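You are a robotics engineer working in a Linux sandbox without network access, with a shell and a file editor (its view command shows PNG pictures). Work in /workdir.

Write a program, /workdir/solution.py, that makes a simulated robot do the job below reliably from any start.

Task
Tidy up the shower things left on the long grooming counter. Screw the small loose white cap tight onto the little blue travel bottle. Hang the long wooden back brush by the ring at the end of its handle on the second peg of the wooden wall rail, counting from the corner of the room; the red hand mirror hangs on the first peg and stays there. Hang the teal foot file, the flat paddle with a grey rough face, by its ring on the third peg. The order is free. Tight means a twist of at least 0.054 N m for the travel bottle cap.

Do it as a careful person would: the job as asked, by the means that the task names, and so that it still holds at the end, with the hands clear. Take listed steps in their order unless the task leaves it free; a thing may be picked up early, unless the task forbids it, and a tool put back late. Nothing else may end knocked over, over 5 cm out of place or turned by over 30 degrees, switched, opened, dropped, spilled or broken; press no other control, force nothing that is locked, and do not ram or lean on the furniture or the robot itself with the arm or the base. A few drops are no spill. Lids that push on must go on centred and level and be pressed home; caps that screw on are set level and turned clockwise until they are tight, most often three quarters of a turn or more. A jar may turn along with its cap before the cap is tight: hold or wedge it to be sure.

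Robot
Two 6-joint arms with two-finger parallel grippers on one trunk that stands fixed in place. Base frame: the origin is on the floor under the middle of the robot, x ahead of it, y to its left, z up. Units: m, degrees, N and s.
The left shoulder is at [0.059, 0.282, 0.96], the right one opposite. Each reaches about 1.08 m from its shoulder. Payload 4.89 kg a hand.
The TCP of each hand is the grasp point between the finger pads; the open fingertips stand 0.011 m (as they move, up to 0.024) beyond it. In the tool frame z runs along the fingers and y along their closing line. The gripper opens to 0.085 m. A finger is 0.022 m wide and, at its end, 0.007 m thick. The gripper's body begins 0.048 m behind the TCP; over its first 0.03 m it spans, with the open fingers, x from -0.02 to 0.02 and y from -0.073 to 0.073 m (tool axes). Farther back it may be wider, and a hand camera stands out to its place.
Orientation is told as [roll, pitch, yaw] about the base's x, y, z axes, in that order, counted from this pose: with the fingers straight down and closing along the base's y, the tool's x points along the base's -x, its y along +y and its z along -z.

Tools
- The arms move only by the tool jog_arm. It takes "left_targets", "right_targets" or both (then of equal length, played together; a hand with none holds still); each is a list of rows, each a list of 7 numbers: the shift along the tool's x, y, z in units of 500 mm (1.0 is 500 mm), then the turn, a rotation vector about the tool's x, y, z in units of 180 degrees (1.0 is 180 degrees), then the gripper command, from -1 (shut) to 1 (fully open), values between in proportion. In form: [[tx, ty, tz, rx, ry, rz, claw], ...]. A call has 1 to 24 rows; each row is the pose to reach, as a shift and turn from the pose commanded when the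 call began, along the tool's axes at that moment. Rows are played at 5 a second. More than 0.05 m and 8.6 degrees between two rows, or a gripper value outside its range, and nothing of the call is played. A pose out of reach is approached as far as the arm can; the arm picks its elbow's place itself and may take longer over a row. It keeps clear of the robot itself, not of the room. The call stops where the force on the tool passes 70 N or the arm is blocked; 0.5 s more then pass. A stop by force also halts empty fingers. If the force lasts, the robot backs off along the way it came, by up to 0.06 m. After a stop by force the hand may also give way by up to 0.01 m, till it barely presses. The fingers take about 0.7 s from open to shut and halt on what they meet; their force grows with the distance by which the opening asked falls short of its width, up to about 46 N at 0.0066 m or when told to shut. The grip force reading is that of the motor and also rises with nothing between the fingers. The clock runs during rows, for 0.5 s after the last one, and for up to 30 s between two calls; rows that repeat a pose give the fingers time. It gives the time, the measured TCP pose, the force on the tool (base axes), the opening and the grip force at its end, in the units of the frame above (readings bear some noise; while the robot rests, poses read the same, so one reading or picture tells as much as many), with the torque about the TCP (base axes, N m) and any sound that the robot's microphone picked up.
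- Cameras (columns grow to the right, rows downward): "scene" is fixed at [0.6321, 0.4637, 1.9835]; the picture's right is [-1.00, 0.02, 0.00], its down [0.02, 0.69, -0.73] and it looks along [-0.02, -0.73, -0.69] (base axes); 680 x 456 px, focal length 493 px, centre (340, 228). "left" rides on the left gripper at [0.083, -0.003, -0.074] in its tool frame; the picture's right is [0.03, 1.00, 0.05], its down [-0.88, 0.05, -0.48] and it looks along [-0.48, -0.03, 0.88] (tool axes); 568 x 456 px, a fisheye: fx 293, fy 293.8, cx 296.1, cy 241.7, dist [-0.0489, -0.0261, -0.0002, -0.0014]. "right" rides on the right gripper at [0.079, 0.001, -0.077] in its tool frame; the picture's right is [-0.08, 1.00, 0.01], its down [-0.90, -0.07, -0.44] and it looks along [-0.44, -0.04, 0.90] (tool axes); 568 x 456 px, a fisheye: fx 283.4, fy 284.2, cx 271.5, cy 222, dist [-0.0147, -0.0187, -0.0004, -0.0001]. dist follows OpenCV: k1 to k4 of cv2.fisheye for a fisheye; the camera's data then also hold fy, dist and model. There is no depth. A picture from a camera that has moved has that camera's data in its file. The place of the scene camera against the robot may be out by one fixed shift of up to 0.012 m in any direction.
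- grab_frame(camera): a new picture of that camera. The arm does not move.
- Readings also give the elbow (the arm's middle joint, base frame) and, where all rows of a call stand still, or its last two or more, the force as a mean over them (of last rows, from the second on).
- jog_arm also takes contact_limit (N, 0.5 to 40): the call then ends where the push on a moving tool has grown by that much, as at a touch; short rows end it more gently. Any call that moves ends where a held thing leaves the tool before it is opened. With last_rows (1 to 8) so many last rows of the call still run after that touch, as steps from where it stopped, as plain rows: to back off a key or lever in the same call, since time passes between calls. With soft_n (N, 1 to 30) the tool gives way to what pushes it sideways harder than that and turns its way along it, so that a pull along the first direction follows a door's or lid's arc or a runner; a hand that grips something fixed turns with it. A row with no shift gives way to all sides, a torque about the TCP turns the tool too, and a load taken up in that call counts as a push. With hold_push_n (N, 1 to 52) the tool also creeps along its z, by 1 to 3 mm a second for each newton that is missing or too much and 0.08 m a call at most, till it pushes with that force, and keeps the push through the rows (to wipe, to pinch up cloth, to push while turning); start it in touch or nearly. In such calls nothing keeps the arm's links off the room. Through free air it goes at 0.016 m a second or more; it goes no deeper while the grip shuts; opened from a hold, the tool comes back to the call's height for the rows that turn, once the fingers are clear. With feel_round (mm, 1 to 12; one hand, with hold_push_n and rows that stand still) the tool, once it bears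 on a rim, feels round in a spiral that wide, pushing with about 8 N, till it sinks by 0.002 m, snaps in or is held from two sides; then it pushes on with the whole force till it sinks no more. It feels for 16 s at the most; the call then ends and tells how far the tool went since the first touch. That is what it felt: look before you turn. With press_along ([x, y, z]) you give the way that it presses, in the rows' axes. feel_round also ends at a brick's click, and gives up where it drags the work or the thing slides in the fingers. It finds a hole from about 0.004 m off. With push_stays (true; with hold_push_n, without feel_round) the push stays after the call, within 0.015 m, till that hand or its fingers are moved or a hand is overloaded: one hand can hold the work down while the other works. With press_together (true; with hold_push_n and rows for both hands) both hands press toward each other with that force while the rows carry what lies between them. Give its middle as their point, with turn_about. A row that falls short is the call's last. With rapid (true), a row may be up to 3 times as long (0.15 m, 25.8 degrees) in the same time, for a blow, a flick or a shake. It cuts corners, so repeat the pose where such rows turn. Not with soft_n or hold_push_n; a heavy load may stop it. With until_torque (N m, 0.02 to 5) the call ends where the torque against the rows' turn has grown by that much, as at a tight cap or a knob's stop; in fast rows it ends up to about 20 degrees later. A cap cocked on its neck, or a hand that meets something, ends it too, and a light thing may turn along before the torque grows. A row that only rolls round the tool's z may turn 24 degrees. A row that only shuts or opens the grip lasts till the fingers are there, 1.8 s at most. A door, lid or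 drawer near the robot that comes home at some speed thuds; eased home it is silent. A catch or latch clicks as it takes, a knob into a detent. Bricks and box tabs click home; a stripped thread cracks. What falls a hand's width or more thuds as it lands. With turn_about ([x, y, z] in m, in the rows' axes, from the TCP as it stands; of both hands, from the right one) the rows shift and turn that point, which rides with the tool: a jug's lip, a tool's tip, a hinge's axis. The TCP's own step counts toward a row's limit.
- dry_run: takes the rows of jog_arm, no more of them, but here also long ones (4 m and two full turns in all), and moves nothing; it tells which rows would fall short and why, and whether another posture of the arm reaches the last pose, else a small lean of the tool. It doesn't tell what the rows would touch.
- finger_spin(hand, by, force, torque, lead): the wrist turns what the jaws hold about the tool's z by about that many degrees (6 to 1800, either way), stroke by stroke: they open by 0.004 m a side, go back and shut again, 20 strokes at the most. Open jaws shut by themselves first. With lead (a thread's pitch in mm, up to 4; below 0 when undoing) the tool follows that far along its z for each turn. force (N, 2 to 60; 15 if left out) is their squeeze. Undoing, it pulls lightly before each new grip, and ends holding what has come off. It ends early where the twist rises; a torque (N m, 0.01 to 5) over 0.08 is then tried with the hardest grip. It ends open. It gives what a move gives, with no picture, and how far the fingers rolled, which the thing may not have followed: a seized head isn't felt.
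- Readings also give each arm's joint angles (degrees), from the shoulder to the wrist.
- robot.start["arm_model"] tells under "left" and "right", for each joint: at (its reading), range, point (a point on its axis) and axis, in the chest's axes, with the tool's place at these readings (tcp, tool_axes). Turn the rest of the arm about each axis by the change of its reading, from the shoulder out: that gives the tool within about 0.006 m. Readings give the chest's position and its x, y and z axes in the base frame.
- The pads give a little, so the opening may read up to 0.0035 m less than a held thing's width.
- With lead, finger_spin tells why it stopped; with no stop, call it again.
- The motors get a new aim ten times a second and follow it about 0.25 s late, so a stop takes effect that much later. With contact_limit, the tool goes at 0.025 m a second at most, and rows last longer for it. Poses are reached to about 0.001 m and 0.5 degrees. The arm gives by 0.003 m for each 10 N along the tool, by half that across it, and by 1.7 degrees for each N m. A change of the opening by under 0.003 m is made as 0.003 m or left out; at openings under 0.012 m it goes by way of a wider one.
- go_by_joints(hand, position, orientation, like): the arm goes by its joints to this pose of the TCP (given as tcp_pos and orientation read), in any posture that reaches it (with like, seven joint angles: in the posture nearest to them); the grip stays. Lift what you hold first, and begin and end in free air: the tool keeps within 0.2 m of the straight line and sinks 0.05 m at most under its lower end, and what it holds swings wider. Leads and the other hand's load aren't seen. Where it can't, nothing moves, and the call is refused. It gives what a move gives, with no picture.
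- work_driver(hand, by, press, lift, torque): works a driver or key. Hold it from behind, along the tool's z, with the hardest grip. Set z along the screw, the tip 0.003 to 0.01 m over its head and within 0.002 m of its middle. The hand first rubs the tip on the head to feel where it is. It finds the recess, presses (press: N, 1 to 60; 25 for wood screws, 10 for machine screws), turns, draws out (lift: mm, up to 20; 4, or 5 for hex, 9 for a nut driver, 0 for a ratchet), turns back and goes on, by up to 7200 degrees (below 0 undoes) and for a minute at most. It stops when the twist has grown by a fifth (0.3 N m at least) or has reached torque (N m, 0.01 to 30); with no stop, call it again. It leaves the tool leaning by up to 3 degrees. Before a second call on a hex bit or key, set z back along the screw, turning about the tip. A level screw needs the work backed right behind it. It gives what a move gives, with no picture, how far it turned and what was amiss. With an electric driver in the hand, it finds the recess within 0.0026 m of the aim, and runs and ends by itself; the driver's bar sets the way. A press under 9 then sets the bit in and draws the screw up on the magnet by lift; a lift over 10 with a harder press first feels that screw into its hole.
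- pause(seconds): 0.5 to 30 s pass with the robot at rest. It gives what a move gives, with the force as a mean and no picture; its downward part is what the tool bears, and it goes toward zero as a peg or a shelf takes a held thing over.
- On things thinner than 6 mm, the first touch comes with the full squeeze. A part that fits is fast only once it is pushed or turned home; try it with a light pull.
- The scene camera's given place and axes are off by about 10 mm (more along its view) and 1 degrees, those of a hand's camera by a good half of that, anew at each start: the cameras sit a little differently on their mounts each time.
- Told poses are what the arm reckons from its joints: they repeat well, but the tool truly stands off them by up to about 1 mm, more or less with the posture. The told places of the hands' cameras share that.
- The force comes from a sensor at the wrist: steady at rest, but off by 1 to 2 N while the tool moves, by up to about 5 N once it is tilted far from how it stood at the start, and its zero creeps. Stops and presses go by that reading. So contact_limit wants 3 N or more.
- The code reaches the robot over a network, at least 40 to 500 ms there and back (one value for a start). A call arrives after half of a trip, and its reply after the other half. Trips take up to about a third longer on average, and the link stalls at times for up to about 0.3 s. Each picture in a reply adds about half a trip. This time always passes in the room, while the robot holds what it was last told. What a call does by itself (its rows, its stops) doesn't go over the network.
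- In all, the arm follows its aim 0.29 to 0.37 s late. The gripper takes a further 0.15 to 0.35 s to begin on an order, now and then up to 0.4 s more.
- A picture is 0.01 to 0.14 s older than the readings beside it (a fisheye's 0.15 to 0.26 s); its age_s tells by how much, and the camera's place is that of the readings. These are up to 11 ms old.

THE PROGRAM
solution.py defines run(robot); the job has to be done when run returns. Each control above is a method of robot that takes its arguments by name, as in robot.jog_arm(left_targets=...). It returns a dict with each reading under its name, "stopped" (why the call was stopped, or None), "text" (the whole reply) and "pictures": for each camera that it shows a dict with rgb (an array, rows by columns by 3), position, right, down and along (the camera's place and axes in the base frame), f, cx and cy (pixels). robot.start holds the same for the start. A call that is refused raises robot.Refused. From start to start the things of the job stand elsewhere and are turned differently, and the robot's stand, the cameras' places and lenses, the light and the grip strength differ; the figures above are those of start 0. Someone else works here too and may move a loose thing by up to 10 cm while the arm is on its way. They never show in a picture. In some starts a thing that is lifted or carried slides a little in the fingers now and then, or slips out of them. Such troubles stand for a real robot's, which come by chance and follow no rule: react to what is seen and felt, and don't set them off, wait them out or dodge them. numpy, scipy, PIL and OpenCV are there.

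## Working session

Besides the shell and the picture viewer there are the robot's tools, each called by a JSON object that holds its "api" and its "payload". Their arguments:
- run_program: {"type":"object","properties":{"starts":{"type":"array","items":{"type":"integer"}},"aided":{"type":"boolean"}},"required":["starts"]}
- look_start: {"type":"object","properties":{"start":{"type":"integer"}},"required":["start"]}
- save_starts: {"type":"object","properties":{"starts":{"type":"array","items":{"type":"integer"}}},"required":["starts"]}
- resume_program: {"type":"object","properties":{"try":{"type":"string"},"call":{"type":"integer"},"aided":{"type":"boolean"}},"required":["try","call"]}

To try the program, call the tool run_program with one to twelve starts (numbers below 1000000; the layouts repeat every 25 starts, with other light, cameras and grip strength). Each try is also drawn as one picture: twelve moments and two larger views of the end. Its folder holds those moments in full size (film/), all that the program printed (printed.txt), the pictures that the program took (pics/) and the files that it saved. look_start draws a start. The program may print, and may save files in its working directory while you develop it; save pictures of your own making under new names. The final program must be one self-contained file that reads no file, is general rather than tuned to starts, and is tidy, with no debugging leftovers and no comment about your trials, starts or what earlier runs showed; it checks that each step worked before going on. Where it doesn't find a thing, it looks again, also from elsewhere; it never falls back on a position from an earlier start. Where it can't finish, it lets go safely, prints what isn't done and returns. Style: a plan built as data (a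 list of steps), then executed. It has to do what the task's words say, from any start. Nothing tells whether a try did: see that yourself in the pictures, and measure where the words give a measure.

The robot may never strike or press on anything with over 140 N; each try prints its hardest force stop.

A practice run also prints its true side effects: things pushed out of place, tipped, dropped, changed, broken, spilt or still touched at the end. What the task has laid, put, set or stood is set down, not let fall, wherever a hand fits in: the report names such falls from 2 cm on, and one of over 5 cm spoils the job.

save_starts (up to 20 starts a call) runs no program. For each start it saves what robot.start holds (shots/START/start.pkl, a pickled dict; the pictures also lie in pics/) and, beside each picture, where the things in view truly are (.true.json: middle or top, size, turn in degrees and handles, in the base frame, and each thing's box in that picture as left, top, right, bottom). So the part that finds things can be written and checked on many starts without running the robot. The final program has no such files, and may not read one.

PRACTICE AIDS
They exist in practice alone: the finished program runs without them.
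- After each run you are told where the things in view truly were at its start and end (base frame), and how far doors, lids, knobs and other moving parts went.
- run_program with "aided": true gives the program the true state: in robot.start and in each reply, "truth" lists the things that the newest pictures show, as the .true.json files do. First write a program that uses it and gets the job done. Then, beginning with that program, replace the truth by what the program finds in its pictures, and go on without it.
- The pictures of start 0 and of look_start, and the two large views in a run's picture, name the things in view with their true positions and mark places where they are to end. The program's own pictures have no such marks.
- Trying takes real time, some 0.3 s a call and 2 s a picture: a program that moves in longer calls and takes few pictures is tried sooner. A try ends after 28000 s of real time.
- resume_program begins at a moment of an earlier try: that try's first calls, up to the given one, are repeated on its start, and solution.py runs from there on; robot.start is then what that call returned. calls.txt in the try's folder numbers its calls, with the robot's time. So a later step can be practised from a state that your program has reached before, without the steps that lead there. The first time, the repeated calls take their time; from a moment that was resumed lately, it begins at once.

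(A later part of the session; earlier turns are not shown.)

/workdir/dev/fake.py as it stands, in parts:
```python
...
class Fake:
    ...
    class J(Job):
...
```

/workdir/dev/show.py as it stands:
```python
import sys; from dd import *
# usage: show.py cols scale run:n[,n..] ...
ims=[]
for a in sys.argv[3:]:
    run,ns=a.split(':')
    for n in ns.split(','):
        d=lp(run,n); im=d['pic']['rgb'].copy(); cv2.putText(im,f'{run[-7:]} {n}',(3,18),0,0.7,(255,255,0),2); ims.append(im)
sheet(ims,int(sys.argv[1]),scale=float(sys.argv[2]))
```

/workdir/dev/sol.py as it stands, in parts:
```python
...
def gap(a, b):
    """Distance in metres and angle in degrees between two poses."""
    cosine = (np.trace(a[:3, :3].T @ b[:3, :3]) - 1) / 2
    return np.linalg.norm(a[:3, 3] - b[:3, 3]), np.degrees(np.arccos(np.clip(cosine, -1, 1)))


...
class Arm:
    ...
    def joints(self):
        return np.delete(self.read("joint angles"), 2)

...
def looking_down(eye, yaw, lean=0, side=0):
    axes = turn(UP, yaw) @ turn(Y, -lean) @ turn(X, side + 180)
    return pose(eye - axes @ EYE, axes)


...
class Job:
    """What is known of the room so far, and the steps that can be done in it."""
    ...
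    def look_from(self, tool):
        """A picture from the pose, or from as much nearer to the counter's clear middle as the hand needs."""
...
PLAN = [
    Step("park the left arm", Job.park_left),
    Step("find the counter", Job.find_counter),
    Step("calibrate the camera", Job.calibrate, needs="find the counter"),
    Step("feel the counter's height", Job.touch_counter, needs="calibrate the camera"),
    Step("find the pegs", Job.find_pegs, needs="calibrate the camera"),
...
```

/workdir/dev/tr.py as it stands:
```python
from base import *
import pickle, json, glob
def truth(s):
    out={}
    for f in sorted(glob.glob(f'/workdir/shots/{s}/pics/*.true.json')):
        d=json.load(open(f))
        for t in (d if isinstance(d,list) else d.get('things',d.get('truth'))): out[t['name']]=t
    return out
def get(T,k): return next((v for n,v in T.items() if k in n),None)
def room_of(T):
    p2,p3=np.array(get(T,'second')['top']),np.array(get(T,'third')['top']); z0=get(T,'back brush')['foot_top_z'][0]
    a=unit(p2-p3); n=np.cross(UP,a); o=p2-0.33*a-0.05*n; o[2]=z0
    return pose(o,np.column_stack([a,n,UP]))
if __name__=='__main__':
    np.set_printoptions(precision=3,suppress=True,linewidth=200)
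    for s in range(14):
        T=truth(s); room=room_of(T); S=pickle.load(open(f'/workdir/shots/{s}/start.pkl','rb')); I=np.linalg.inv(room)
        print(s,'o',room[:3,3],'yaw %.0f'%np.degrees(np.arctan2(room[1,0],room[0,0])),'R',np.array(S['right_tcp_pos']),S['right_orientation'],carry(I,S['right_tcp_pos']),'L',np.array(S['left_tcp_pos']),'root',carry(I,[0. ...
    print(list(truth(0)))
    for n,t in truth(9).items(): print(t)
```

View /workdir/pics/z.png

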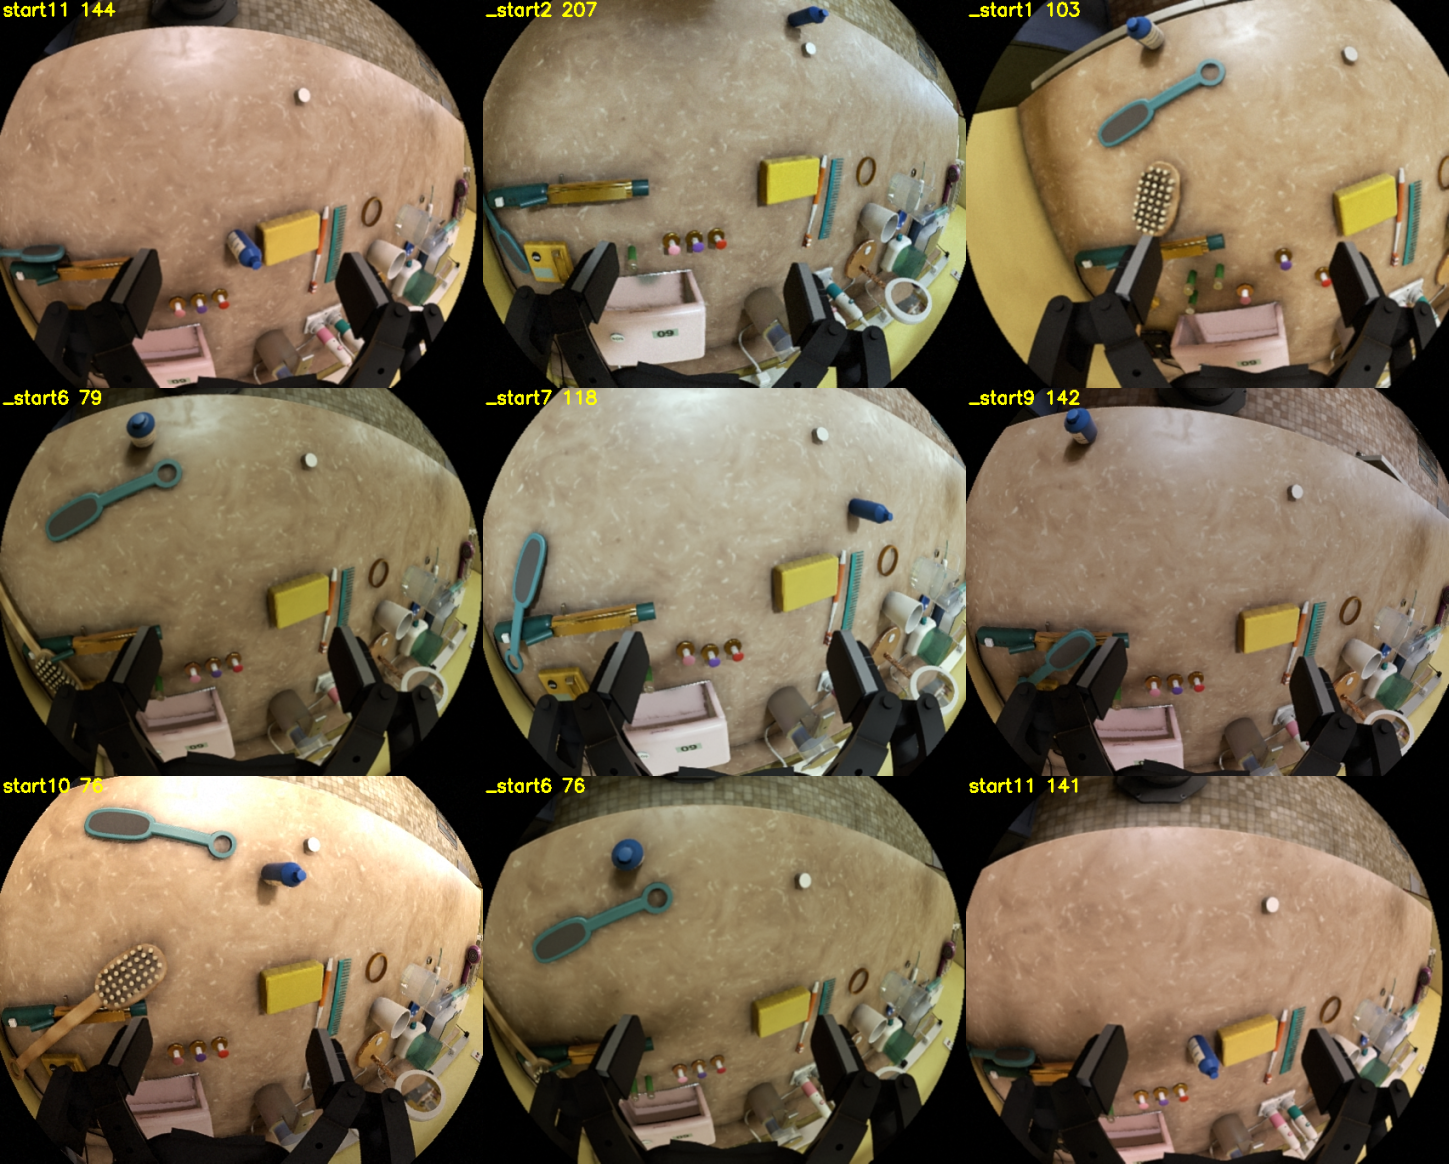

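```bash
cd /workdir/runs && for f in 01[4-9]*/log.txt 02*/log.txt; do grep -B4 -E '^[0-9]+ .*held thing left' $f | grep -E '^[0-9]+ [0-9]' | grep -B1 'held thing' | grep -v '^--' | sed "s|^|${f%/*} |" | sed -E 's/stopped in row ([0-9]+).*/<<row \1/; s/right joints.*//' | cut -c1-175; done; ls | grep -c -E '^(01[4-9]|02)'
```

```text
018_start0 93 195.0 hang>travel r  [741.4, -281.3, 1058.4] q6 -83.3 F [0.7, 0.1, -0.5] Mz -0.01 w 0.0168 45.6 
018_start0 96 199.0 hang>travel r  [818.1, -357.0, 1098.7] q6 -106.0 F [0.3, 0.4, 0.0] Mz -0.02 w 0.0 37.0 
019_start2 48 81.5 pick_by_handle>take>grip r  [454.8, -665.2, 893.1] q6 95.1 F [-0.2, -0.1, 0.5] Mz 0.02 w 0.0199 63.6 
019_start2 49 83.0 hang>pick_by_handle>rise r  [454.6, -664.9, 946.3] q6 95.1 F [-0.3, -0.3, -0.2] Mz -0.01 w 0.0 51.7 <<row 5
019_start2 116 195.3 pick_by_handle>take>grip r  [339.0, -631.6, 893.2] q6 84.1 F [-0.2, -0.1, 0.4] Mz 0.01 w 0.0168 64.3 
019_start2 117 196.7 hang>pick_by_handle>rise r  [338.8, -631.5, 940.6] q6 84.1 F [0.1, 0.1, -0.5] Mz -0.01 w 0.0 51.7 <<row 5
019_start2 149 257.0 hang>travel r  [297.4, -752.4, 1295.3] q6 -166.3 F [-1.2, 2.0, 0.2] Mz 0.23 w 0.0168 63.9 
019_start2 150 258.6 hang r  [284.9, -847.0, 1296.8] q6 -166.6 F [-2.0, 2.2, 0.0] Mz 0.35 w 0.0 50.7 heard: thud | <<row 5
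020_start11 160 311.1 put_cap_on>pick_cap>rise r  [659.7, -59.7, 1012.8] q6 -119.8 F [-0.4, -0.4, -0.2] Mz 0.01 w 0.0208 63.6 
020_start11 161 313.3 hold_bottle>follow>travel r  [780.8, -122.9, 1017.0] q6 -126.0 F [-0.5, -0.1, 0.9] Mz 0.02 w 0.0 45.0 heard: thud | <<row 6
020_start30 90 157.9 pick_by_handle>take>grip r  [767.0, -266.2, 885.9] q6 141.0 F [-0.5, 0.1, 0.4] Mz 0.0 w 0.0168 88.2 
020_start30 91 160.2 hang>pick_by_handle>rise r  [767.1, -266.3, 981.9] q6 141.0 F [-0.2, 0.0, -0.2] Mz -0.01 w 0.0 64.7 heard: thud | <<row 9
020_start7 88 146.6 pick_by_handle>take>grip r  [606.8, -368.6, 879.4] q6 -96.8 F [0.1, 0.1, 1.3] Mz -0.01 w 0.0167 74.1 
020_start7 89 147.9 hang>pick_by_handle>rise r  [607.0, -368.7, 927.8] q6 -96.8 F [0.4, 0.0, -0.1] Mz -0.03 w 0.0 59.5 <<row 5
020_start7 114 182.3 pick_by_handle>take>grip r  [607.2, -371.1, 879.5] q6 -97.3 F [0.2, 0.4, 0.6] Mz -0.01 w 0.0167 73.2 
020_start7 115 184.7 hang>pick_by_handle>rise r  [606.9, -370.7, 993.1] q6 -97.3 F [0.3, -0.3, 0.0] Mz -0.02 w 0.0 52.0 heard: thud | <<row 10
022_start0 153 321.6 tip>travel>_faulty_play r  [774.3, -256.0, 982.9] q6 -87.5 F [0.3, 1.1, 0.0] Mz 0.0 w 0.0288 17.0 
022_start0 154 323.1 tip>set_down>_faulty_play r {'contact_limit': 5} [774.5, -256.5, 964.7] q6 -87.7 F [0.4, 0.5, 0.2] Mz 0.01 w 0.0255 0.1 <<row 4
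022_start11 49 95.6 take>grip>_faulty_play r  [757.8, -246.4, 892.3] q6 106.1 F [0.8, -0.5, 0.7] Mz -0.03 w 0.02 64.1 
022_start11 50 97.7 pick_by_handle>rise>_faulty_play r  [757.9, -246.4, 960.8] q6 106.0 F [0.2, -0.6, -1.4] Mz 0.01 w 0.0 51.8 <<row 7
022_start11 122 241.8 hang>travel>_faulty_play r  [677.3, -196.4, 1068.0] q6 -74.7 F [0.5, 0.6, -0.3] Mz 0.01 w 0.0168 63.9 
022_start11 125 246.9 hang>travel>_faulty_play r  [696.8, -376.7, 1259.6] q6 -122.5 F [0.3, -0.3, -0.1] Mz -0.04 w 0.0 46.1 heard: thud, thud | <<row 12
022_start12 223 438.4 upright_bottle>tip>_faulty_play r  [783.6, -112.5, 900.1] q6 -121.8 F [0.0, 0.7, -1.3] Mz 0.04 w 0.0288 34.1 
022_start12 224 440.9 upright_bottle>tip>_faulty_play r  [767.4, -83.9, 911.5] q6 -103.2 F [0.5, -0.1, 0.1] Mz -0.02 w 0.0252 0.0 <<row 9
022_start2 49 84.6 take>grip>_faulty_play r  [454.2, -665.0, 891.8] q6 94.6 F [-0.1, 0.1, 0.7] Mz -0.02 w 0.0199 63.7 
022_start2 50 86.3 pick_by_handle>rise>_faulty_play r  [454.0, -664.5, 958.8] q6 94.8 F [-0.4, -0.4, -0.2] Mz -0.01 w 0.0 51.6 heard: thud | <<row 7
022_start2 119 202.8 take>grip>_faulty_play r  [338.8, -632.0, 892.5] q6 83.5 F [-0.3, -0.5, 1.0] Mz -0.01 w 0.0168 64.2 
022_start2 120 204.5 pick_by_handle>rise>_faulty_play r  [338.0, -630.9, 959.0] q6 83.4 F [-0.3, -0.2, -0.3] Mz -0.01 w 0.0 48.8 <<row 7
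022_start2 181 312.1 hang>_faulty_play r  [283.5, -822.5, 1297.0] q6 -164.9 F [-1.5, 1.8, -0.1] Mz 0.3 w 0.0222 0.1 
022_start2 182 313.9 hang>_faulty_play r  [283.5, -822.6, 1296.9] q6 -164.9 F [-1.2, 1.6, 0.2] Mz 0.25 w 0.0055 0.0 heard: thud | <<row 1
022_start6 330 762.1 put_cap_on>tip>_faulty_play r  [692.8, -222.5, 898.7] q6 -131.5 F [-1.0, 0.4, 0.7] Mz -0.08 w 0.018 65.2 
022_start6 331 763.9 put_cap_on>tip>_faulty_play r  [689.4, -215.6, 898.5] q6 -120.2 F [-0.4, -0.1, 0.6] Mz -0.03 w 0.0 46.4 <<row 5
022_start6 363 837.6 pick_from_above>rise>_faulty_play r  [698.4, -217.9, 998.5] q6 -11.9 F [-1.0, 0.2, 0.8] Mz 0.0 w 0.0208 64.9 
022_start6 364 840.7 tip>travel>_faulty_play r  [666.1, -190.1, 983.9] q6 -81.2 F [-1.1, 0.2, 0.2] Mz 0.02 w 0.0 49.3 <<row 11
36
```

```bash
cd /workdir/runs && sed -n 122,146p 022_start11/log.txt | cut -c1-190; echo; sed -n 186,210p 022_start2/log.txt | cut -c1-190
```

```text
107 214.9 follow>travel>_faulty_play r  [601.6, -333.7, 1018.2] q6 58.1 F [1.0, -0.5, 0.1] Mz 0.0 w 0.0364 0.0 
108 217.3 follow>travel>_faulty_play r  [564.9, -352.1, 996.8] q6 95.8 F [0.3, -0.3, -0.2] Mz 0.02 w 0.0364 0.0 
110 PIC hang>pick_by_handle>follow
   = find_on_counter FILE [583.9, -273.8, 872.2] yaw 76.3 size 0.993 support 0.92 in hand [79.9, 0.4, 125.0] 0.3s
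112 PIC hang>pick_by_handle
   = find_on_counter None
113 222.5 pick_by_handle>travel>_faulty_play r  [569.6, -332.2, 992.3] q6 98.8 F [0.1, -0.4, 0.0] Mz 0.01 w 0.0364 0.1 
114 224.1 pick_by_handle>take>_faulty_play r  [569.8, -331.9, 942.0] q6 98.2 F [0.7, -0.5, -0.2] Mz 0.03 w 0.0364 0.1 
116 PIC pick_by_handle>take>confirm
   = fit FILE [584.3, -274.0, 872.2] yaw 76.2 size 1.007 support 0.74 in hand [59.7, 0.2, 69.9] 0.0s
117 227.0 pick_by_handle>take>_faulty_play r  [569.8, -332.1, 926.8] q6 98.6 F [0.1, -0.2, 0.5] Mz 0.03 w 0.0364 0.1 
118 229.8 pick_by_handle>take>_faulty_play r {'contact_limit': 5} [570.1, -331.9, 892.7] q6 98.8 F [0.1, -0.2, 0.4] Mz 0.02 w 0.0364 0.0 
119 231.6 take>grip>_faulty_play r  [570.1, -332.0, 892.7] q6 98.3 F [0.3, -0.3, 0.5] Mz 0.01 w 0.0172 63.8 
120 234.6 pick_by_handle>rise>_faulty_play r  [569.1, -331.5, 1012.9] q6 98.3 F [0.0, -0.4, -0.4] Mz 0.02 w 0.0168 63.7 
      TRUE foot file [563.0, -354.0, 991.0] (-104.0, 0) in hand [-23.2, -0.6, 22.0]
121 238.2 hang>travel>_faulty_play r  [650.4, -161.2, 1027.2] q6 19.7 F [0.4, -0.8, -0.1] Mz 0.01 w 0.0168 63.8 
      TRUE foot file [672.0, -165.0, 1003.0] (-8.0, 4) in hand [-21.9, -0.8, 24.2]
122 241.8 hang>travel>_faulty_play r  [677.3, -196.4, 1068.0] q6 -74.7 F [0.5, 0.6, -0.3] Mz 0.01 w 0.0168 63.9 
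      TRUE foot file [680.0, -174.0, 1043.0] (83.0, 4) in hand [-22.6, 0.1, 25.0]
124 PIC hang>measure_ring
   = best_fit foot file [669.1, -255.0, 1051.0] yaw -97.6 size 0.993 support 0.98 in hand [59.1, 0.6, 17.1] 0.0s
125 246.9 hang>travel>_faulty_play r  [696.8, -376.7, 1259.6] q6 -122.5 F [0.3, -0.3, -0.1] Mz -0.04 w 0.0 46.1 heard: thud, thud | stopped in row 12 (right hand): the held thing left the to
      TRUE foot file [783.0, -540.0, 887.0] (82.0, 86) in hand [-209.5, 35.4, 357.5]
!!!! hang the foot file: stopped in row 12 (right hand): the held thing left the tool; the commanded pose is now the measured one
126 248.7 let_go>grip>_faulty_play r  [696.6, -376.4, 1259.8] q6 -122.4 F [0.2, 0.1, -0.1] Mz -0.05 w 0.036 0.1 

170 PIC pick_by_handle>take>confirm
   = fit FILE [338.4, -645.5, 872.8] yaw 41.6 size 0.999 support 0.86 in hand [60.3, -0.7, 71.0] 0.0s
171 285.9 pick_by_handle>take>_faulty_play r  [292.5, -685.1, 927.7] q6 68.1 F [0.1, 0.1, 0.5] Mz 0.01 w 0.0363 0.0 
172 288.4 pick_by_handle>take>_faulty_play r {'contact_limit': 5} [293.6, -684.3, 892.5] q6 67.5 F [0.2, 0.4, 0.4] Mz 0.02 w 0.0363 0.1 
173 290.3 take>grip>_faulty_play r  [293.6, -684.4, 892.5] q6 67.5 F [0.5, 0.1, 0.9] Mz 0.03 w 0.0172 63.8 
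      TRUE foot file [277.0, -699.0, 872.0] (-138.0, 0) in hand [-22.2, -0.0, 20.4]
174 293.2 pick_by_handle>rise>_faulty_play r  [293.6, -684.2, 1013.5] q6 67.5 F [0.5, 0.1, -0.7] Mz 0.01 w 0.0172 64.1 
      TRUE foot file [277.0, -699.0, 993.0] (-138.0, 0) in hand [-22.3, 0.1, 20.4]
175 296.8 hang>travel>_faulty_play r  [400.6, -525.0, 1027.4] q6 1.1 F [0.3, -0.5, -0.2] Mz 0.02 w 0.0168 63.4 
      TRUE foot file [418.0, -539.0, 1007.0] (-40.0, 0) in hand [-22.4, 0.6, 20.3]
176 300.1 hang>travel>_faulty_play r  [403.7, -571.0, 1069.2] q6 -93.9 F [0.1, 0.4, -0.6] Mz 0.01 w 0.0168 63.4 
      TRUE foot file [418.0, -554.0, 1049.0] (49.0, 0) in hand [-22.3, 0.3, 20.1]
      TRUE foot file [418.0, -554.0, 1048.0] (50.0, 0) in hand [-22.4, 0.2, 21.0]
178 PIC hang>measure_ring
   = best_fit foot file [364.8, -617.0, 1049.3] yaw -130.1 size 1.000 support 0.75 in hand [60.1, 0.1, 20.0] 3.4s
179 308.8 hang>travel>_faulty_play r  [292.3, -746.5, 1298.0] q6 -164.2 F [-1.3, 1.3, 0.1] Mz 0.23 w 0.0168 63.9 
      TRUE foot file [288.0, -763.0, 1272.0] (74.0, 81) in hand [-23.1, -0.1, 20.8]
180 310.4 hang>_faulty_play r  [283.6, -822.4, 1297.4] q6 -164.9 F [-1.7, 1.9, 0.0] Mz 0.32 w 0.0168 63.8 
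      TRUE foot file [277.0, -838.0, 1272.0] (65.0, 81) in hand [-22.6, 0.4, 20.5]
181 312.1 hang>_faulty_play r  [283.5, -822.5, 1297.0] q6 -164.9 F [-1.5, 1.8, -0.1] Mz 0.3 w 0.0222 0.1 
      TRUE foot file [273.0, -847.0, 1237.0] (78.0, 89) in hand [-55.4, 0.9, 35.2]
182 313.9 hang>_faulty_play r  [283.5, -822.6, 1296.9] q6 -164.9 F [-1.2, 1.6, 0.2] Mz 0.25 w 0.0055 0.0 heard: thud | stopped in row 1 (right hand): the held thing left the tool
      TRUE foot file [339.0, -972.0, 918.0] (-41.0, 50) in hand [-357.8, -105.6, 172.7]
!!!! hang the foot file: stopped in row 1 (right hand): the held thing left the tool; the commanded pose is now the measured one
183 316.6 recover>_faulty_play r  [320.7, -730.7, 1311.6] q6 -164.5 F [-1.1, 1.1, 0.3] Mz 0.18 w 0.0 52.0 
```

```bash
cd /workdir/runs && for s in 0 5 12; do echo "== $s"; awk '/_topple/{f=1} f' 022_start$s/log.txt | grep -E '!!!!|= (find_on|fit)|TRUE (oo|ttle)|PIC' | awk '/PIC/{p=$1; next} /TRUE/{k=$2 $3; t[k]=$0; next} {for (k in t) print substr(t[k],1,70); delete t; print p, substr($0,1,110)}' | head -32; done
```

```text
== 0
121    = find_on_counter BOTTLE [861.6, -80.9, 857.8] yaw 0.0 size 0.986 support 0.99 in hand [-299.2, -11.3, 142.
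124    = find_on_counter BOTTLE [861.1, -81.3, 857.8] yaw 0.0 size 0.994 support 0.96 in hand [-5.6, -0.4, 145.0] 
      TRUE oo bottle [851.0, -31.0, 873.0] (12.0, 90) in hand [-9.3, 2
140    = find_on_counter LYING_BOTTLE [850.5, -29.7, 857.8] yaw -77.8 size 0.987 support 0.70 in hand [-347.0, -0.
143    = find_on_counter LYING_BOTTLE [850.8, -30.6, 857.8] yaw -78.0 size 0.989 support 0.72 in hand [-14.1, 0.8,
147    = fit LYING_BOTTLE [850.8, -29.4, 857.8] yaw -78.6 size 0.975 support 0.47 in hand [1.0, -0.0, 75.6] 0.0s
      TRUE oo bottle [774.0, -240.0, 873.0] (180.0, 90) in hand [-15.9
147 !!!! screw the cap on: stopped in row 4 (right hand): the held thing left the tool; the commanded pose is now 
168    = find_on_counter None
174    = find_on_counter None
180    = find_on_counter None
180 !!!! screw the cap on: the bottle is not to be seen
193    = find_on_counter None
199    = find_on_counter None
205    = find_on_counter None
205 !!!! screw the cap on: the bottle is not to be seen
218    = find_on_counter None
224    = find_on_counter None
230    = find_on_counter None
230 !!!! screw the cap on: the bottle is not to be seen
243    = find_on_counter None
249    = find_on_counter None
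255    = find_on_counter None
255 !!!! put the bottle back: the bottle is not to be seen
268    = find_on_counter None
274    = find_on_counter None
280    = find_on_counter None
280 !!!! put the bottle back: the bottle is not to be seen
293    = find_on_counter None
299    = find_on_counter None
305    = find_on_counter None
305 !!!! put the bottle back: the bottle is not to be seen
== 5
151    = find_on_counter BOTTLE [695.4, -185.4, 861.6] yaw 0.0 size 0.984 support 0.63 in hand [-52.1, 178.1, 172.
154    = find_on_counter BOTTLE [695.3, -185.7, 861.6] yaw 0.0 size 0.991 support 1.00 in hand [1.0, -0.0, 144.9] 
      TRUE oo bottle [726.0, -212.0, 875.0] (43.0, 90) in hand [-16.7,
170    = find_on_counter LYING_BOTTLE [726.6, -212.2, 861.6] yaw 132.8 size 0.964 support 0.83 in hand [-24.4, 149
173    = find_on_counter LYING_BOTTLE [725.0, -207.3, 861.6] yaw 132.9 size 0.889 support 0.75 in hand [1.8, 5.9, 
177    = fit LYING_BOTTLE [726.4, -212.0, 861.6] yaw 132.9 size 0.950 support 0.74 in hand [5.1, 2.6, 74.8] 0.0s
      TRUE oo bottle [784.0, -132.0, 875.0] (30.0, 90) in hand [4.3, 0
198    = find_on_counter LYING_BOTTLE [784.0, -131.3, 861.6] yaw 119.7 size 0.943 support 0.74 in hand [-100.8, 86
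201    = find_on_counter LYING_BOTTLE [783.7, -125.0, 861.6] yaw 119.6 size 0.855 support 0.72 in hand [0.5, 6.4, 
205    = fit LYING_BOTTLE [781.1, -122.2, 861.6] yaw 119.9 size 0.860 support 0.20 in hand [34.5, 0.7, 70.2] 0.0s
205 !!!! screw the cap on: the bottle is not where it was
219    = find_on_counter LYING_BOTTLE [784.0, -130.7, 861.6] yaw 119.9 size 0.935 support 0.80 in hand [-95.8, 63.
222    = find_on_counter LYING_BOTTLE [783.5, -124.9, 861.6] yaw 119.7 size 0.854 support 0.72 in hand [0.3, 6.6, 
226    = fit LYING_BOTTLE [781.1, -123.0, 861.6] yaw 119.1 size 0.865 support 0.22 in hand [34.3, 1.3, 69.5] 0.0s
226 !!!! screw the cap on: the bottle is not where it was
240    = find_on_counter LYING_BOTTLE [783.8, -130.3, 861.6] yaw 119.6 size 0.932 support 0.80 in hand [-125.9, 72
243    = find_on_counter LYING_BOTTLE [783.8, -125.3, 861.6] yaw 119.9 size 0.857 support 0.72 in hand [-1.0, 5.1,
247    = fit LYING_BOTTLE [781.2, -123.1, 861.6] yaw 119.4 size 0.867 support 0.23 in hand [34.6, 0.7, 69.4] 0.0s
247 !!!! screw the cap on: the bottle is not where it was
261    = find_on_counter LYING_BOTTLE [783.7, -131.1, 861.6] yaw 119.7 size 0.939 support 0.78 in hand [-110.2, 95
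264    = find_on_counter LYING_BOTTLE [783.7, -125.6, 861.6] yaw 119.4 size 0.858 support 0.72 in hand [0.2, 4.9, 
268    = fit LYING_BOTTLE [781.4, -123.5, 861.6] yaw 119.1 size 0.867 support 0.21 in hand [35.3, 0.5, 69.6] 0.0s
268 !!!! screw the cap on: the bottle is not where it was
282    = find_on_counter LYING_BOTTLE [783.8, -130.5, 861.6] yaw 120.0 size 0.935 support 0.79 in hand [-103.4, 71
285    = find_on_counter LYING_BOTTLE [783.3, -125.1, 861.6] yaw 119.7 size 0.854 support 0.72 in hand [-0.3, 7.2,
289    = fit LYING_BOTTLE [781.0, -122.7, 861.6] yaw 119.3 size 0.868 support 0.23 in hand [35.0, 0.5, 69.4] 0.0s
289 !!!! put the bottle back: the bottle is not where it was
303    = find_on_counter LYING_BOTTLE [784.0, -130.7, 861.6] yaw 119.9 size 0.934 support 0.77 in hand [-134.7, 81
306    = find_on_counter LYING_BOTTLE [783.4, -125.4, 861.6] yaw 119.7 size 0.855 support 0.72 in hand [-1.0, 4.8,
310    = fit LYING_BOTTLE [781.3, -122.5, 861.6] yaw 119.2 size 0.860 support 0.23 in hand [33.9, 0.3, 69.6] 0.0s
310 !!!! put the bottle back: the bottle is not where it was
324    = find_on_counter LYING_BOTTLE [783.9, -130.6, 861.6] yaw 119.6 size 0.934 support 0.81 in hand [-116.9, 10
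== 12
122    = find_on_counter BOTTLE [719.5, 80.6, 853.3] yaw 0.0 size 0.985 support 0.96 in hand [-304.4, 96.6, 111.7]
125    = find_on_counter BOTTLE [719.1, 80.3, 853.3] yaw 0.0 size 0.989 support 0.99 in hand [1.6, -0.2, 145.2] 0.
      TRUE oo bottle [684.0, 105.0, 867.0] (-125.0, 90) in hand [8.2, 
141    = find_on_counter LYING_BOTTLE [684.2, 105.0, 853.3] yaw -35.0 size 0.967 support 0.67 in hand [-330.8, 129
144    = find_on_counter LYING_BOTTLE [683.2, 105.3, 853.3] yaw -35.5 size 0.976 support 0.72 in hand [-0.2, 0.8, 
148    = fit LYING_BOTTLE [683.9, 105.7, 853.3] yaw -34.5 size 0.955 support 0.63 in hand [-0.3, 0.3, 75.5] 0.0s
      TRUE oo bottle [778.0, -103.0, 867.0] (30.0, 90) in hand [-1.9, 
170    = find_on_counter LYING_BOTTLE [777.4, -103.1, 853.3] yaw 119.9 size 0.946 support 0.88 in hand [-123.5, 68
173    = find_on_counter LYING_BOTTLE [777.9, -103.3, 853.3] yaw 119.5 size 0.979 support 0.91 in hand [-0.4, -0.1
177    = fit LYING_BOTTLE [780.9, -108.6, 853.3] yaw 120.1 size 0.975 support 0.59 in hand [42.7, 0.2, 64.0] 0.0s
177 !!!! screw the cap on: the bottle is not where it was
191    = find_on_counter LYING_BOTTLE [777.7, -103.6, 853.3] yaw 119.8 size 0.958 support 0.89 in hand [-106.3, 91
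194    = find_on_counter LYING_BOTTLE [778.2, -103.2, 853.3] yaw 119.3 size 0.987 support 0.91 in hand [-0.5, 0.4,
198    = fit LYING_BOTTLE [781.0, -108.8, 853.3] yaw 120.2 size 0.977 support 0.59 in hand [42.8, 0.5, 64.0] 0.0s
198 !!!! screw the cap on: the bottle is not where it was
212    = find_on_counter LYING_BOTTLE [777.6, -103.2, 853.3] yaw 119.9 size 0.948 support 0.88 in hand [-102.3, 69
215    = find_on_counter LYING_BOTTLE [778.3, -103.4, 853.3] yaw 119.5 size 0.984 support 0.93 in hand [-1.9, -1.5
219    = fit LYING_BOTTLE [780.9, -108.3, 853.3] yaw 120.2 size 0.977 support 0.57 in hand [41.9, -0.2, 64.2] 0.0s
      TRUE oo bottle [773.0, -77.0, 867.0] (23.0, 90) in hand [-5.1, -
219 !!!! screw the cap on: stopped in row 9 (right hand): the held thing left the tool; the commanded pose is now 
238    = find_on_counter LYING_BOTTLE [773.3, -77.9, 853.3] yaw 113.2 size 0.970 support 0.94 in hand [-156.3, 76.
241    = find_on_counter LYING_BOTTLE [773.2, -76.9, 853.3] yaw 113.4 size 0.969 support 0.90 in hand [0.5, 1.5, 1
245    = fit LYING_BOTTLE [774.4, -80.6, 853.3] yaw 113.6 size 0.975 support 0.51 in hand [39.5, 0.1, 65.5] 0.0s
      TRUE oo bottle [752.0, -28.0, 893.0] (44.0, 0) in hand [-0.5, 0.
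266    = find_on_counter BOTTLE [751.7, -28.0, 853.3] yaw 0.0 size 0.984 support 1.00 in hand [-205.7, 90.8, 173.1
266    = find_on_counter BOTTLE [751.7, -28.0, 853.3] yaw 0.0 size 0.984 support 1.00 in hand [-205.7, 90.8, 173.1
266    = find_on_counter None
272    = find_on_counter None
278    = find_on_counter None
278 !!!! screw the cap on: the cap is not to be seen
291    = find_on_counter BOTTLE [751.7, -28.0, 853.3] yaw 0.0 size 0.986 support 1.00 in hand [-189.4, 113.2, 182.
291    = find_on_counter BOTTLE [751.7, -28.0, 853.3] yaw 0.0 size 0.986 support 1.00 in hand [-189.4, 113.2, 182.
```

```bash
cd /workdir/dev && python3 show.py 3 0.7 022_start0:159 022_start5:201,205 022_start12:141,177,263; grep 'ottle cap' ../runs/022_start12/log.txt | cut -c1-70; grep -E '^(22[0-4]|24[6-9]|25[0-4]) ' ../runs/022_start12/log.txt | cut -c1-170
```

```text
      TRUE ottle cap [754.0, -3.0, 859.0] (5.0, 0) in hand [11.2, 116.
      TRUE ottle cap [754.0, -2.0, 859.0] (5.0, 0) in hand [-10.4, 22.
220 432.5 tip>take>_faulty_play r  [784.1, -113.8, 914.7] q6 -121.9 F [-0.3, 0.7, -0.9] Mz 0.04 w 0.0464 0.0 
221 435.2 tip>take>_faulty_play r {'contact_limit': 5} [783.5, -113.0, 879.4] q6 -121.4 F [-0.5, 0.0, -0.2] Mz 0.0 w 0.0464 0.4 
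222 436.9 take>grip>_faulty_play r  [783.6, -112.9, 879.5] q6 -121.4 F [-0.6, 0.0, -0.5] Mz -0.01 w 0.0288 33.5 
223 438.4 upright_bottle>tip>_faulty_play r  [783.6, -112.5, 900.1] q6 -121.8 F [0.0, 0.7, -1.3] Mz 0.04 w 0.0288 34.1 
224 440.9 upright_bottle>tip>_faulty_play r  [767.4, -83.9, 911.5] q6 -103.2 F [0.5, -0.1, 0.1] Mz -0.02 w 0.0252 0.0 stopped in row 9 (right hand): the held thing left t
246 480.8 tip>take>_faulty_play r  [777.4, -86.8, 914.9] q6 -112.9 F [0.1, 0.6, 0.0] Mz 0.06 w 0.046 0.1 
247 483.5 tip>take>_faulty_play r {'contact_limit': 5} [777.4, -87.0, 880.2] q6 -112.7 F [-0.1, 0.7, -0.3] Mz 0.05 w 0.0464 0.2 
248 485.2 take>grip>_faulty_play r  [777.4, -87.1, 880.2] q6 -112.7 F [-0.2, 0.6, -0.7] Mz 0.04 w 0.0296 48.0 
249 486.4 upright_bottle>tip>_faulty_play r  [777.6, -86.9, 899.4] q6 -113.0 F [-0.6, 0.6, -0.9] Mz -0.02 w 0.0296 48.1 
250 490.9 upright_bottle>tip>_faulty_play r  [746.5, -15.5, 925.6] q6 -72.1 F [1.3, 0.2, 1.3] Mz -0.16 w 0.0296 48.3 
251 492.0 tip>set_down>_faulty_play r {'contact_limit': 5} [746.6, -15.5, 920.4] q6 -71.5 F [1.1, -0.2, 0.8] Mz -0.1 w 0.0296 47.4 
252 495.0 tip>set_down>_faulty_play r {'contact_limit': 3} [746.7, -15.5, 903.9] q6 -72.2 F [1.4, -0.4, 2.5] Mz -0.1 w 0.0296 47.4 stopped in row 9 (right hand): the forc
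253 496.4 let_go>grip>_faulty_play r  [746.7, -15.5, 903.9] q6 -72.2 F [1.0, -0.2, 2.3] Mz -0.08 w 0.0464 0.3 
254 498.9 set_down>rise>_faulty_play r  [746.5, -15.2, 998.2] q6 -72.3 F [1.3, 0.2, 1.6] Mz -0.16 w 0.046 0.6 
```

View /workdir/pics/z.png

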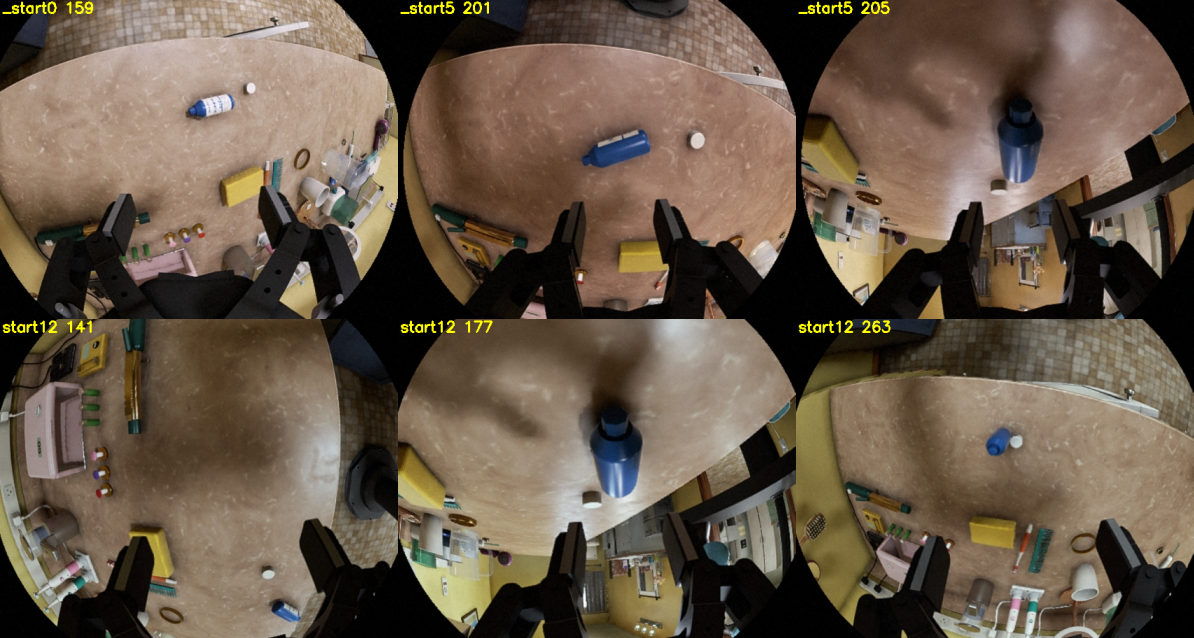

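```bash
cd /workdir/dev
cat > t24.py <<'P'
from fake import *
V=[((0.10,0.20,0.30),-75,20,0),((0.33,0.22,0.30),-75,20,0),((0.28,0.42,0.30),-60,40,0),((0.10,0.40,0.26),-40,45,0),((0.2,0.62,0.30),0,30,0),((0.22,0.17,0.24),-45,25,0)]
for k in range(14):
    F=Fake(k); J=Job(F); F.job=J; J.room=F.room; out=[]
    for eye,*a in V:
        T=F.room@looking_down(np.array(eye),*a); J.look=lambda:None; c=F.calls
        J.look_from(T); g=gap(T,J.right.tool); out.append('%3.0f/%2.0f q5 %3.0f q6 %4.0f c%d'%(g[0]*1000,g[1],*J.right.joints[4:],F.calls-c))
    print(k,' | '.join(out))
P
python3 t24.py
```

```text
0   0/ 0 q5 109 q6 -111 c1 |  15/12 q5 107 q6 -121 c1 |   0/ 0 q5 128 q6 -112 c1 |   0/ 0 q5 124 q6 -137 c1 |   0/ 0 q5 100 q6 -162 c1 |   0/ 0 q5 104 q6 -147 c1
1   0/ 0 q5 110 q6 -102 c1 |   5/ 6 q5 109 q6 -108 c1 |   0/ 0 q5 129 q6 -103 c1 |   0/ 0 q5 129 q6 -127 c1 |   0/ 0 q5 103 q6 -156 c1 |  13/ 0 q5 107 q6 -139 c1
2   0/ 0 q5 105 q6 -133 c1 |   0/ 0 q5 108 q6 -119 c1 |   0/ 0 q5 128 q6 -111 c1 |   0/ 0 q5 125 q6 -136 c1 |   0/ 0 q5 103 q6 -156 c1 |   0/ 0 q5  96 q6 -167 c1
3   0/ 0 q5 109 q6 -104 c1 |  20/15 q5 108 q6 -119 c1 |   0/ 0 q5 129 q6 -105 c1 |   0/ 0 q5 128 q6 -129 c1 |   0/ 0 q5 102 q6 -157 c1 |  13/ 0 q5 107 q6 -139 c1
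4   0/ 0 q5 109 q6 -106 c1 |   0/ 0 q5 109 q6 -105 c1 |   0/ 0 q5 129 q6 -105 c1 |   0/ 0 q5 128 q6 -129 c1 |   0/ 0 q5 103 q6 -157 c1 |   0/ 0 q5 106 q6 -143 c1
5   0/ 0 q5 109 q6 -106 c1 |  50/21 q5 106 q6 -128 c1 |  10/ 6 q5 127 q6 -116 c1 |   0/ 0 q5 126 q6 -133 c1 |   0/ 0 q5 101 q6 -160 c1 |  13/ 0 q5 106 q6 -141 c1
6   0/ 0 q5 109 q6 -104 c1 |   0/ 0 q5 110 q6 -103 c1 |   0/ 0 q5 129 q6 -103 c1 |   0/ 0 q5 129 q6 -126 c1 |   0/ 0 q5 104 q6 -155 c1 |  13/ 0 q5 107 q6 -140 c1
7   0/ 0 q5 109 q6 -110 c1 |   0/ 0 q5 109 q6 -107 c1 |   0/ 0 q5 129 q6 -108 c1 |   0/ 0 q5 127 q6 -132 c1 |   0/ 0 q5 102 q6 -158 c1 |   0/ 0 q5 105 q6 -146 c1
8   0/ 0 q5 110 q6 -101 c1 |  45/24 q5 106 q6 -127 c1 |   5/12 q5 126 q6 -120 c1 |   0/ 0 q5 128 q6 -128 c1 |   0/ 0 q5 103 q6 -157 c1 |  26/ 0 q5 108 q6 -136 c1
9   0/ 0 q5 109 q6 -104 c1 |   0/ 0 q5 110 q6 -103 c1 |   0/ 0 q5 129 q6 -103 c1 |   0/ 0 q5 129 q6 -126 c1 |   0/ 0 q5 104 q6 -155 c1 |  13/ 0 q5 106 q6 -141 c1
10   0/ 0 q5 109 q6 -109 c1 |   0/ 0 q5 109 q6 -107 c1 |   0/ 0 q5 129 q6 -107 c1 |   0/ 0 q5 127 q6 -130 c1 |   0/ 0 q5 103 q6 -157 c1 |   0/ 0 q5 104 q6 -146 c1
11   0/ 0 q5 110 q6 -100 c1 |   0/ 0 q5 110 q6 -100 c1 |   0/ 0 q5 130 q6  -99 c1 |   0/ 0 q5 131 q6 -121 c1 |   0/ 0 q5 105 q6 -151 c1 |  26/ 0 q5 108 q6 -135 c1
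12   0/ 0 q5 109 q6 -108 c1 |  55/24 q5 105 q6 -132 c1 |  10/ 9 q5 126 q6 -122 c1 |   0/ 0 q5 125 q6 -135 c1 |   0/ 0 q5 100 q6 -162 c1 |   0/ 0 q5 106 q6 -143 c1
13   0/ 0 q5 108 q6 -117 c1 |  30/15 q5 106 q6 -129 c1 |   0/ 0 q5 127 q6 -118 c1 |   0/ 0 q5 120 q6 -144 c1 |   0/ 0 q5  97 q6 -168 c1 |   0/ 0 q5 103 q6 -152 c1
```

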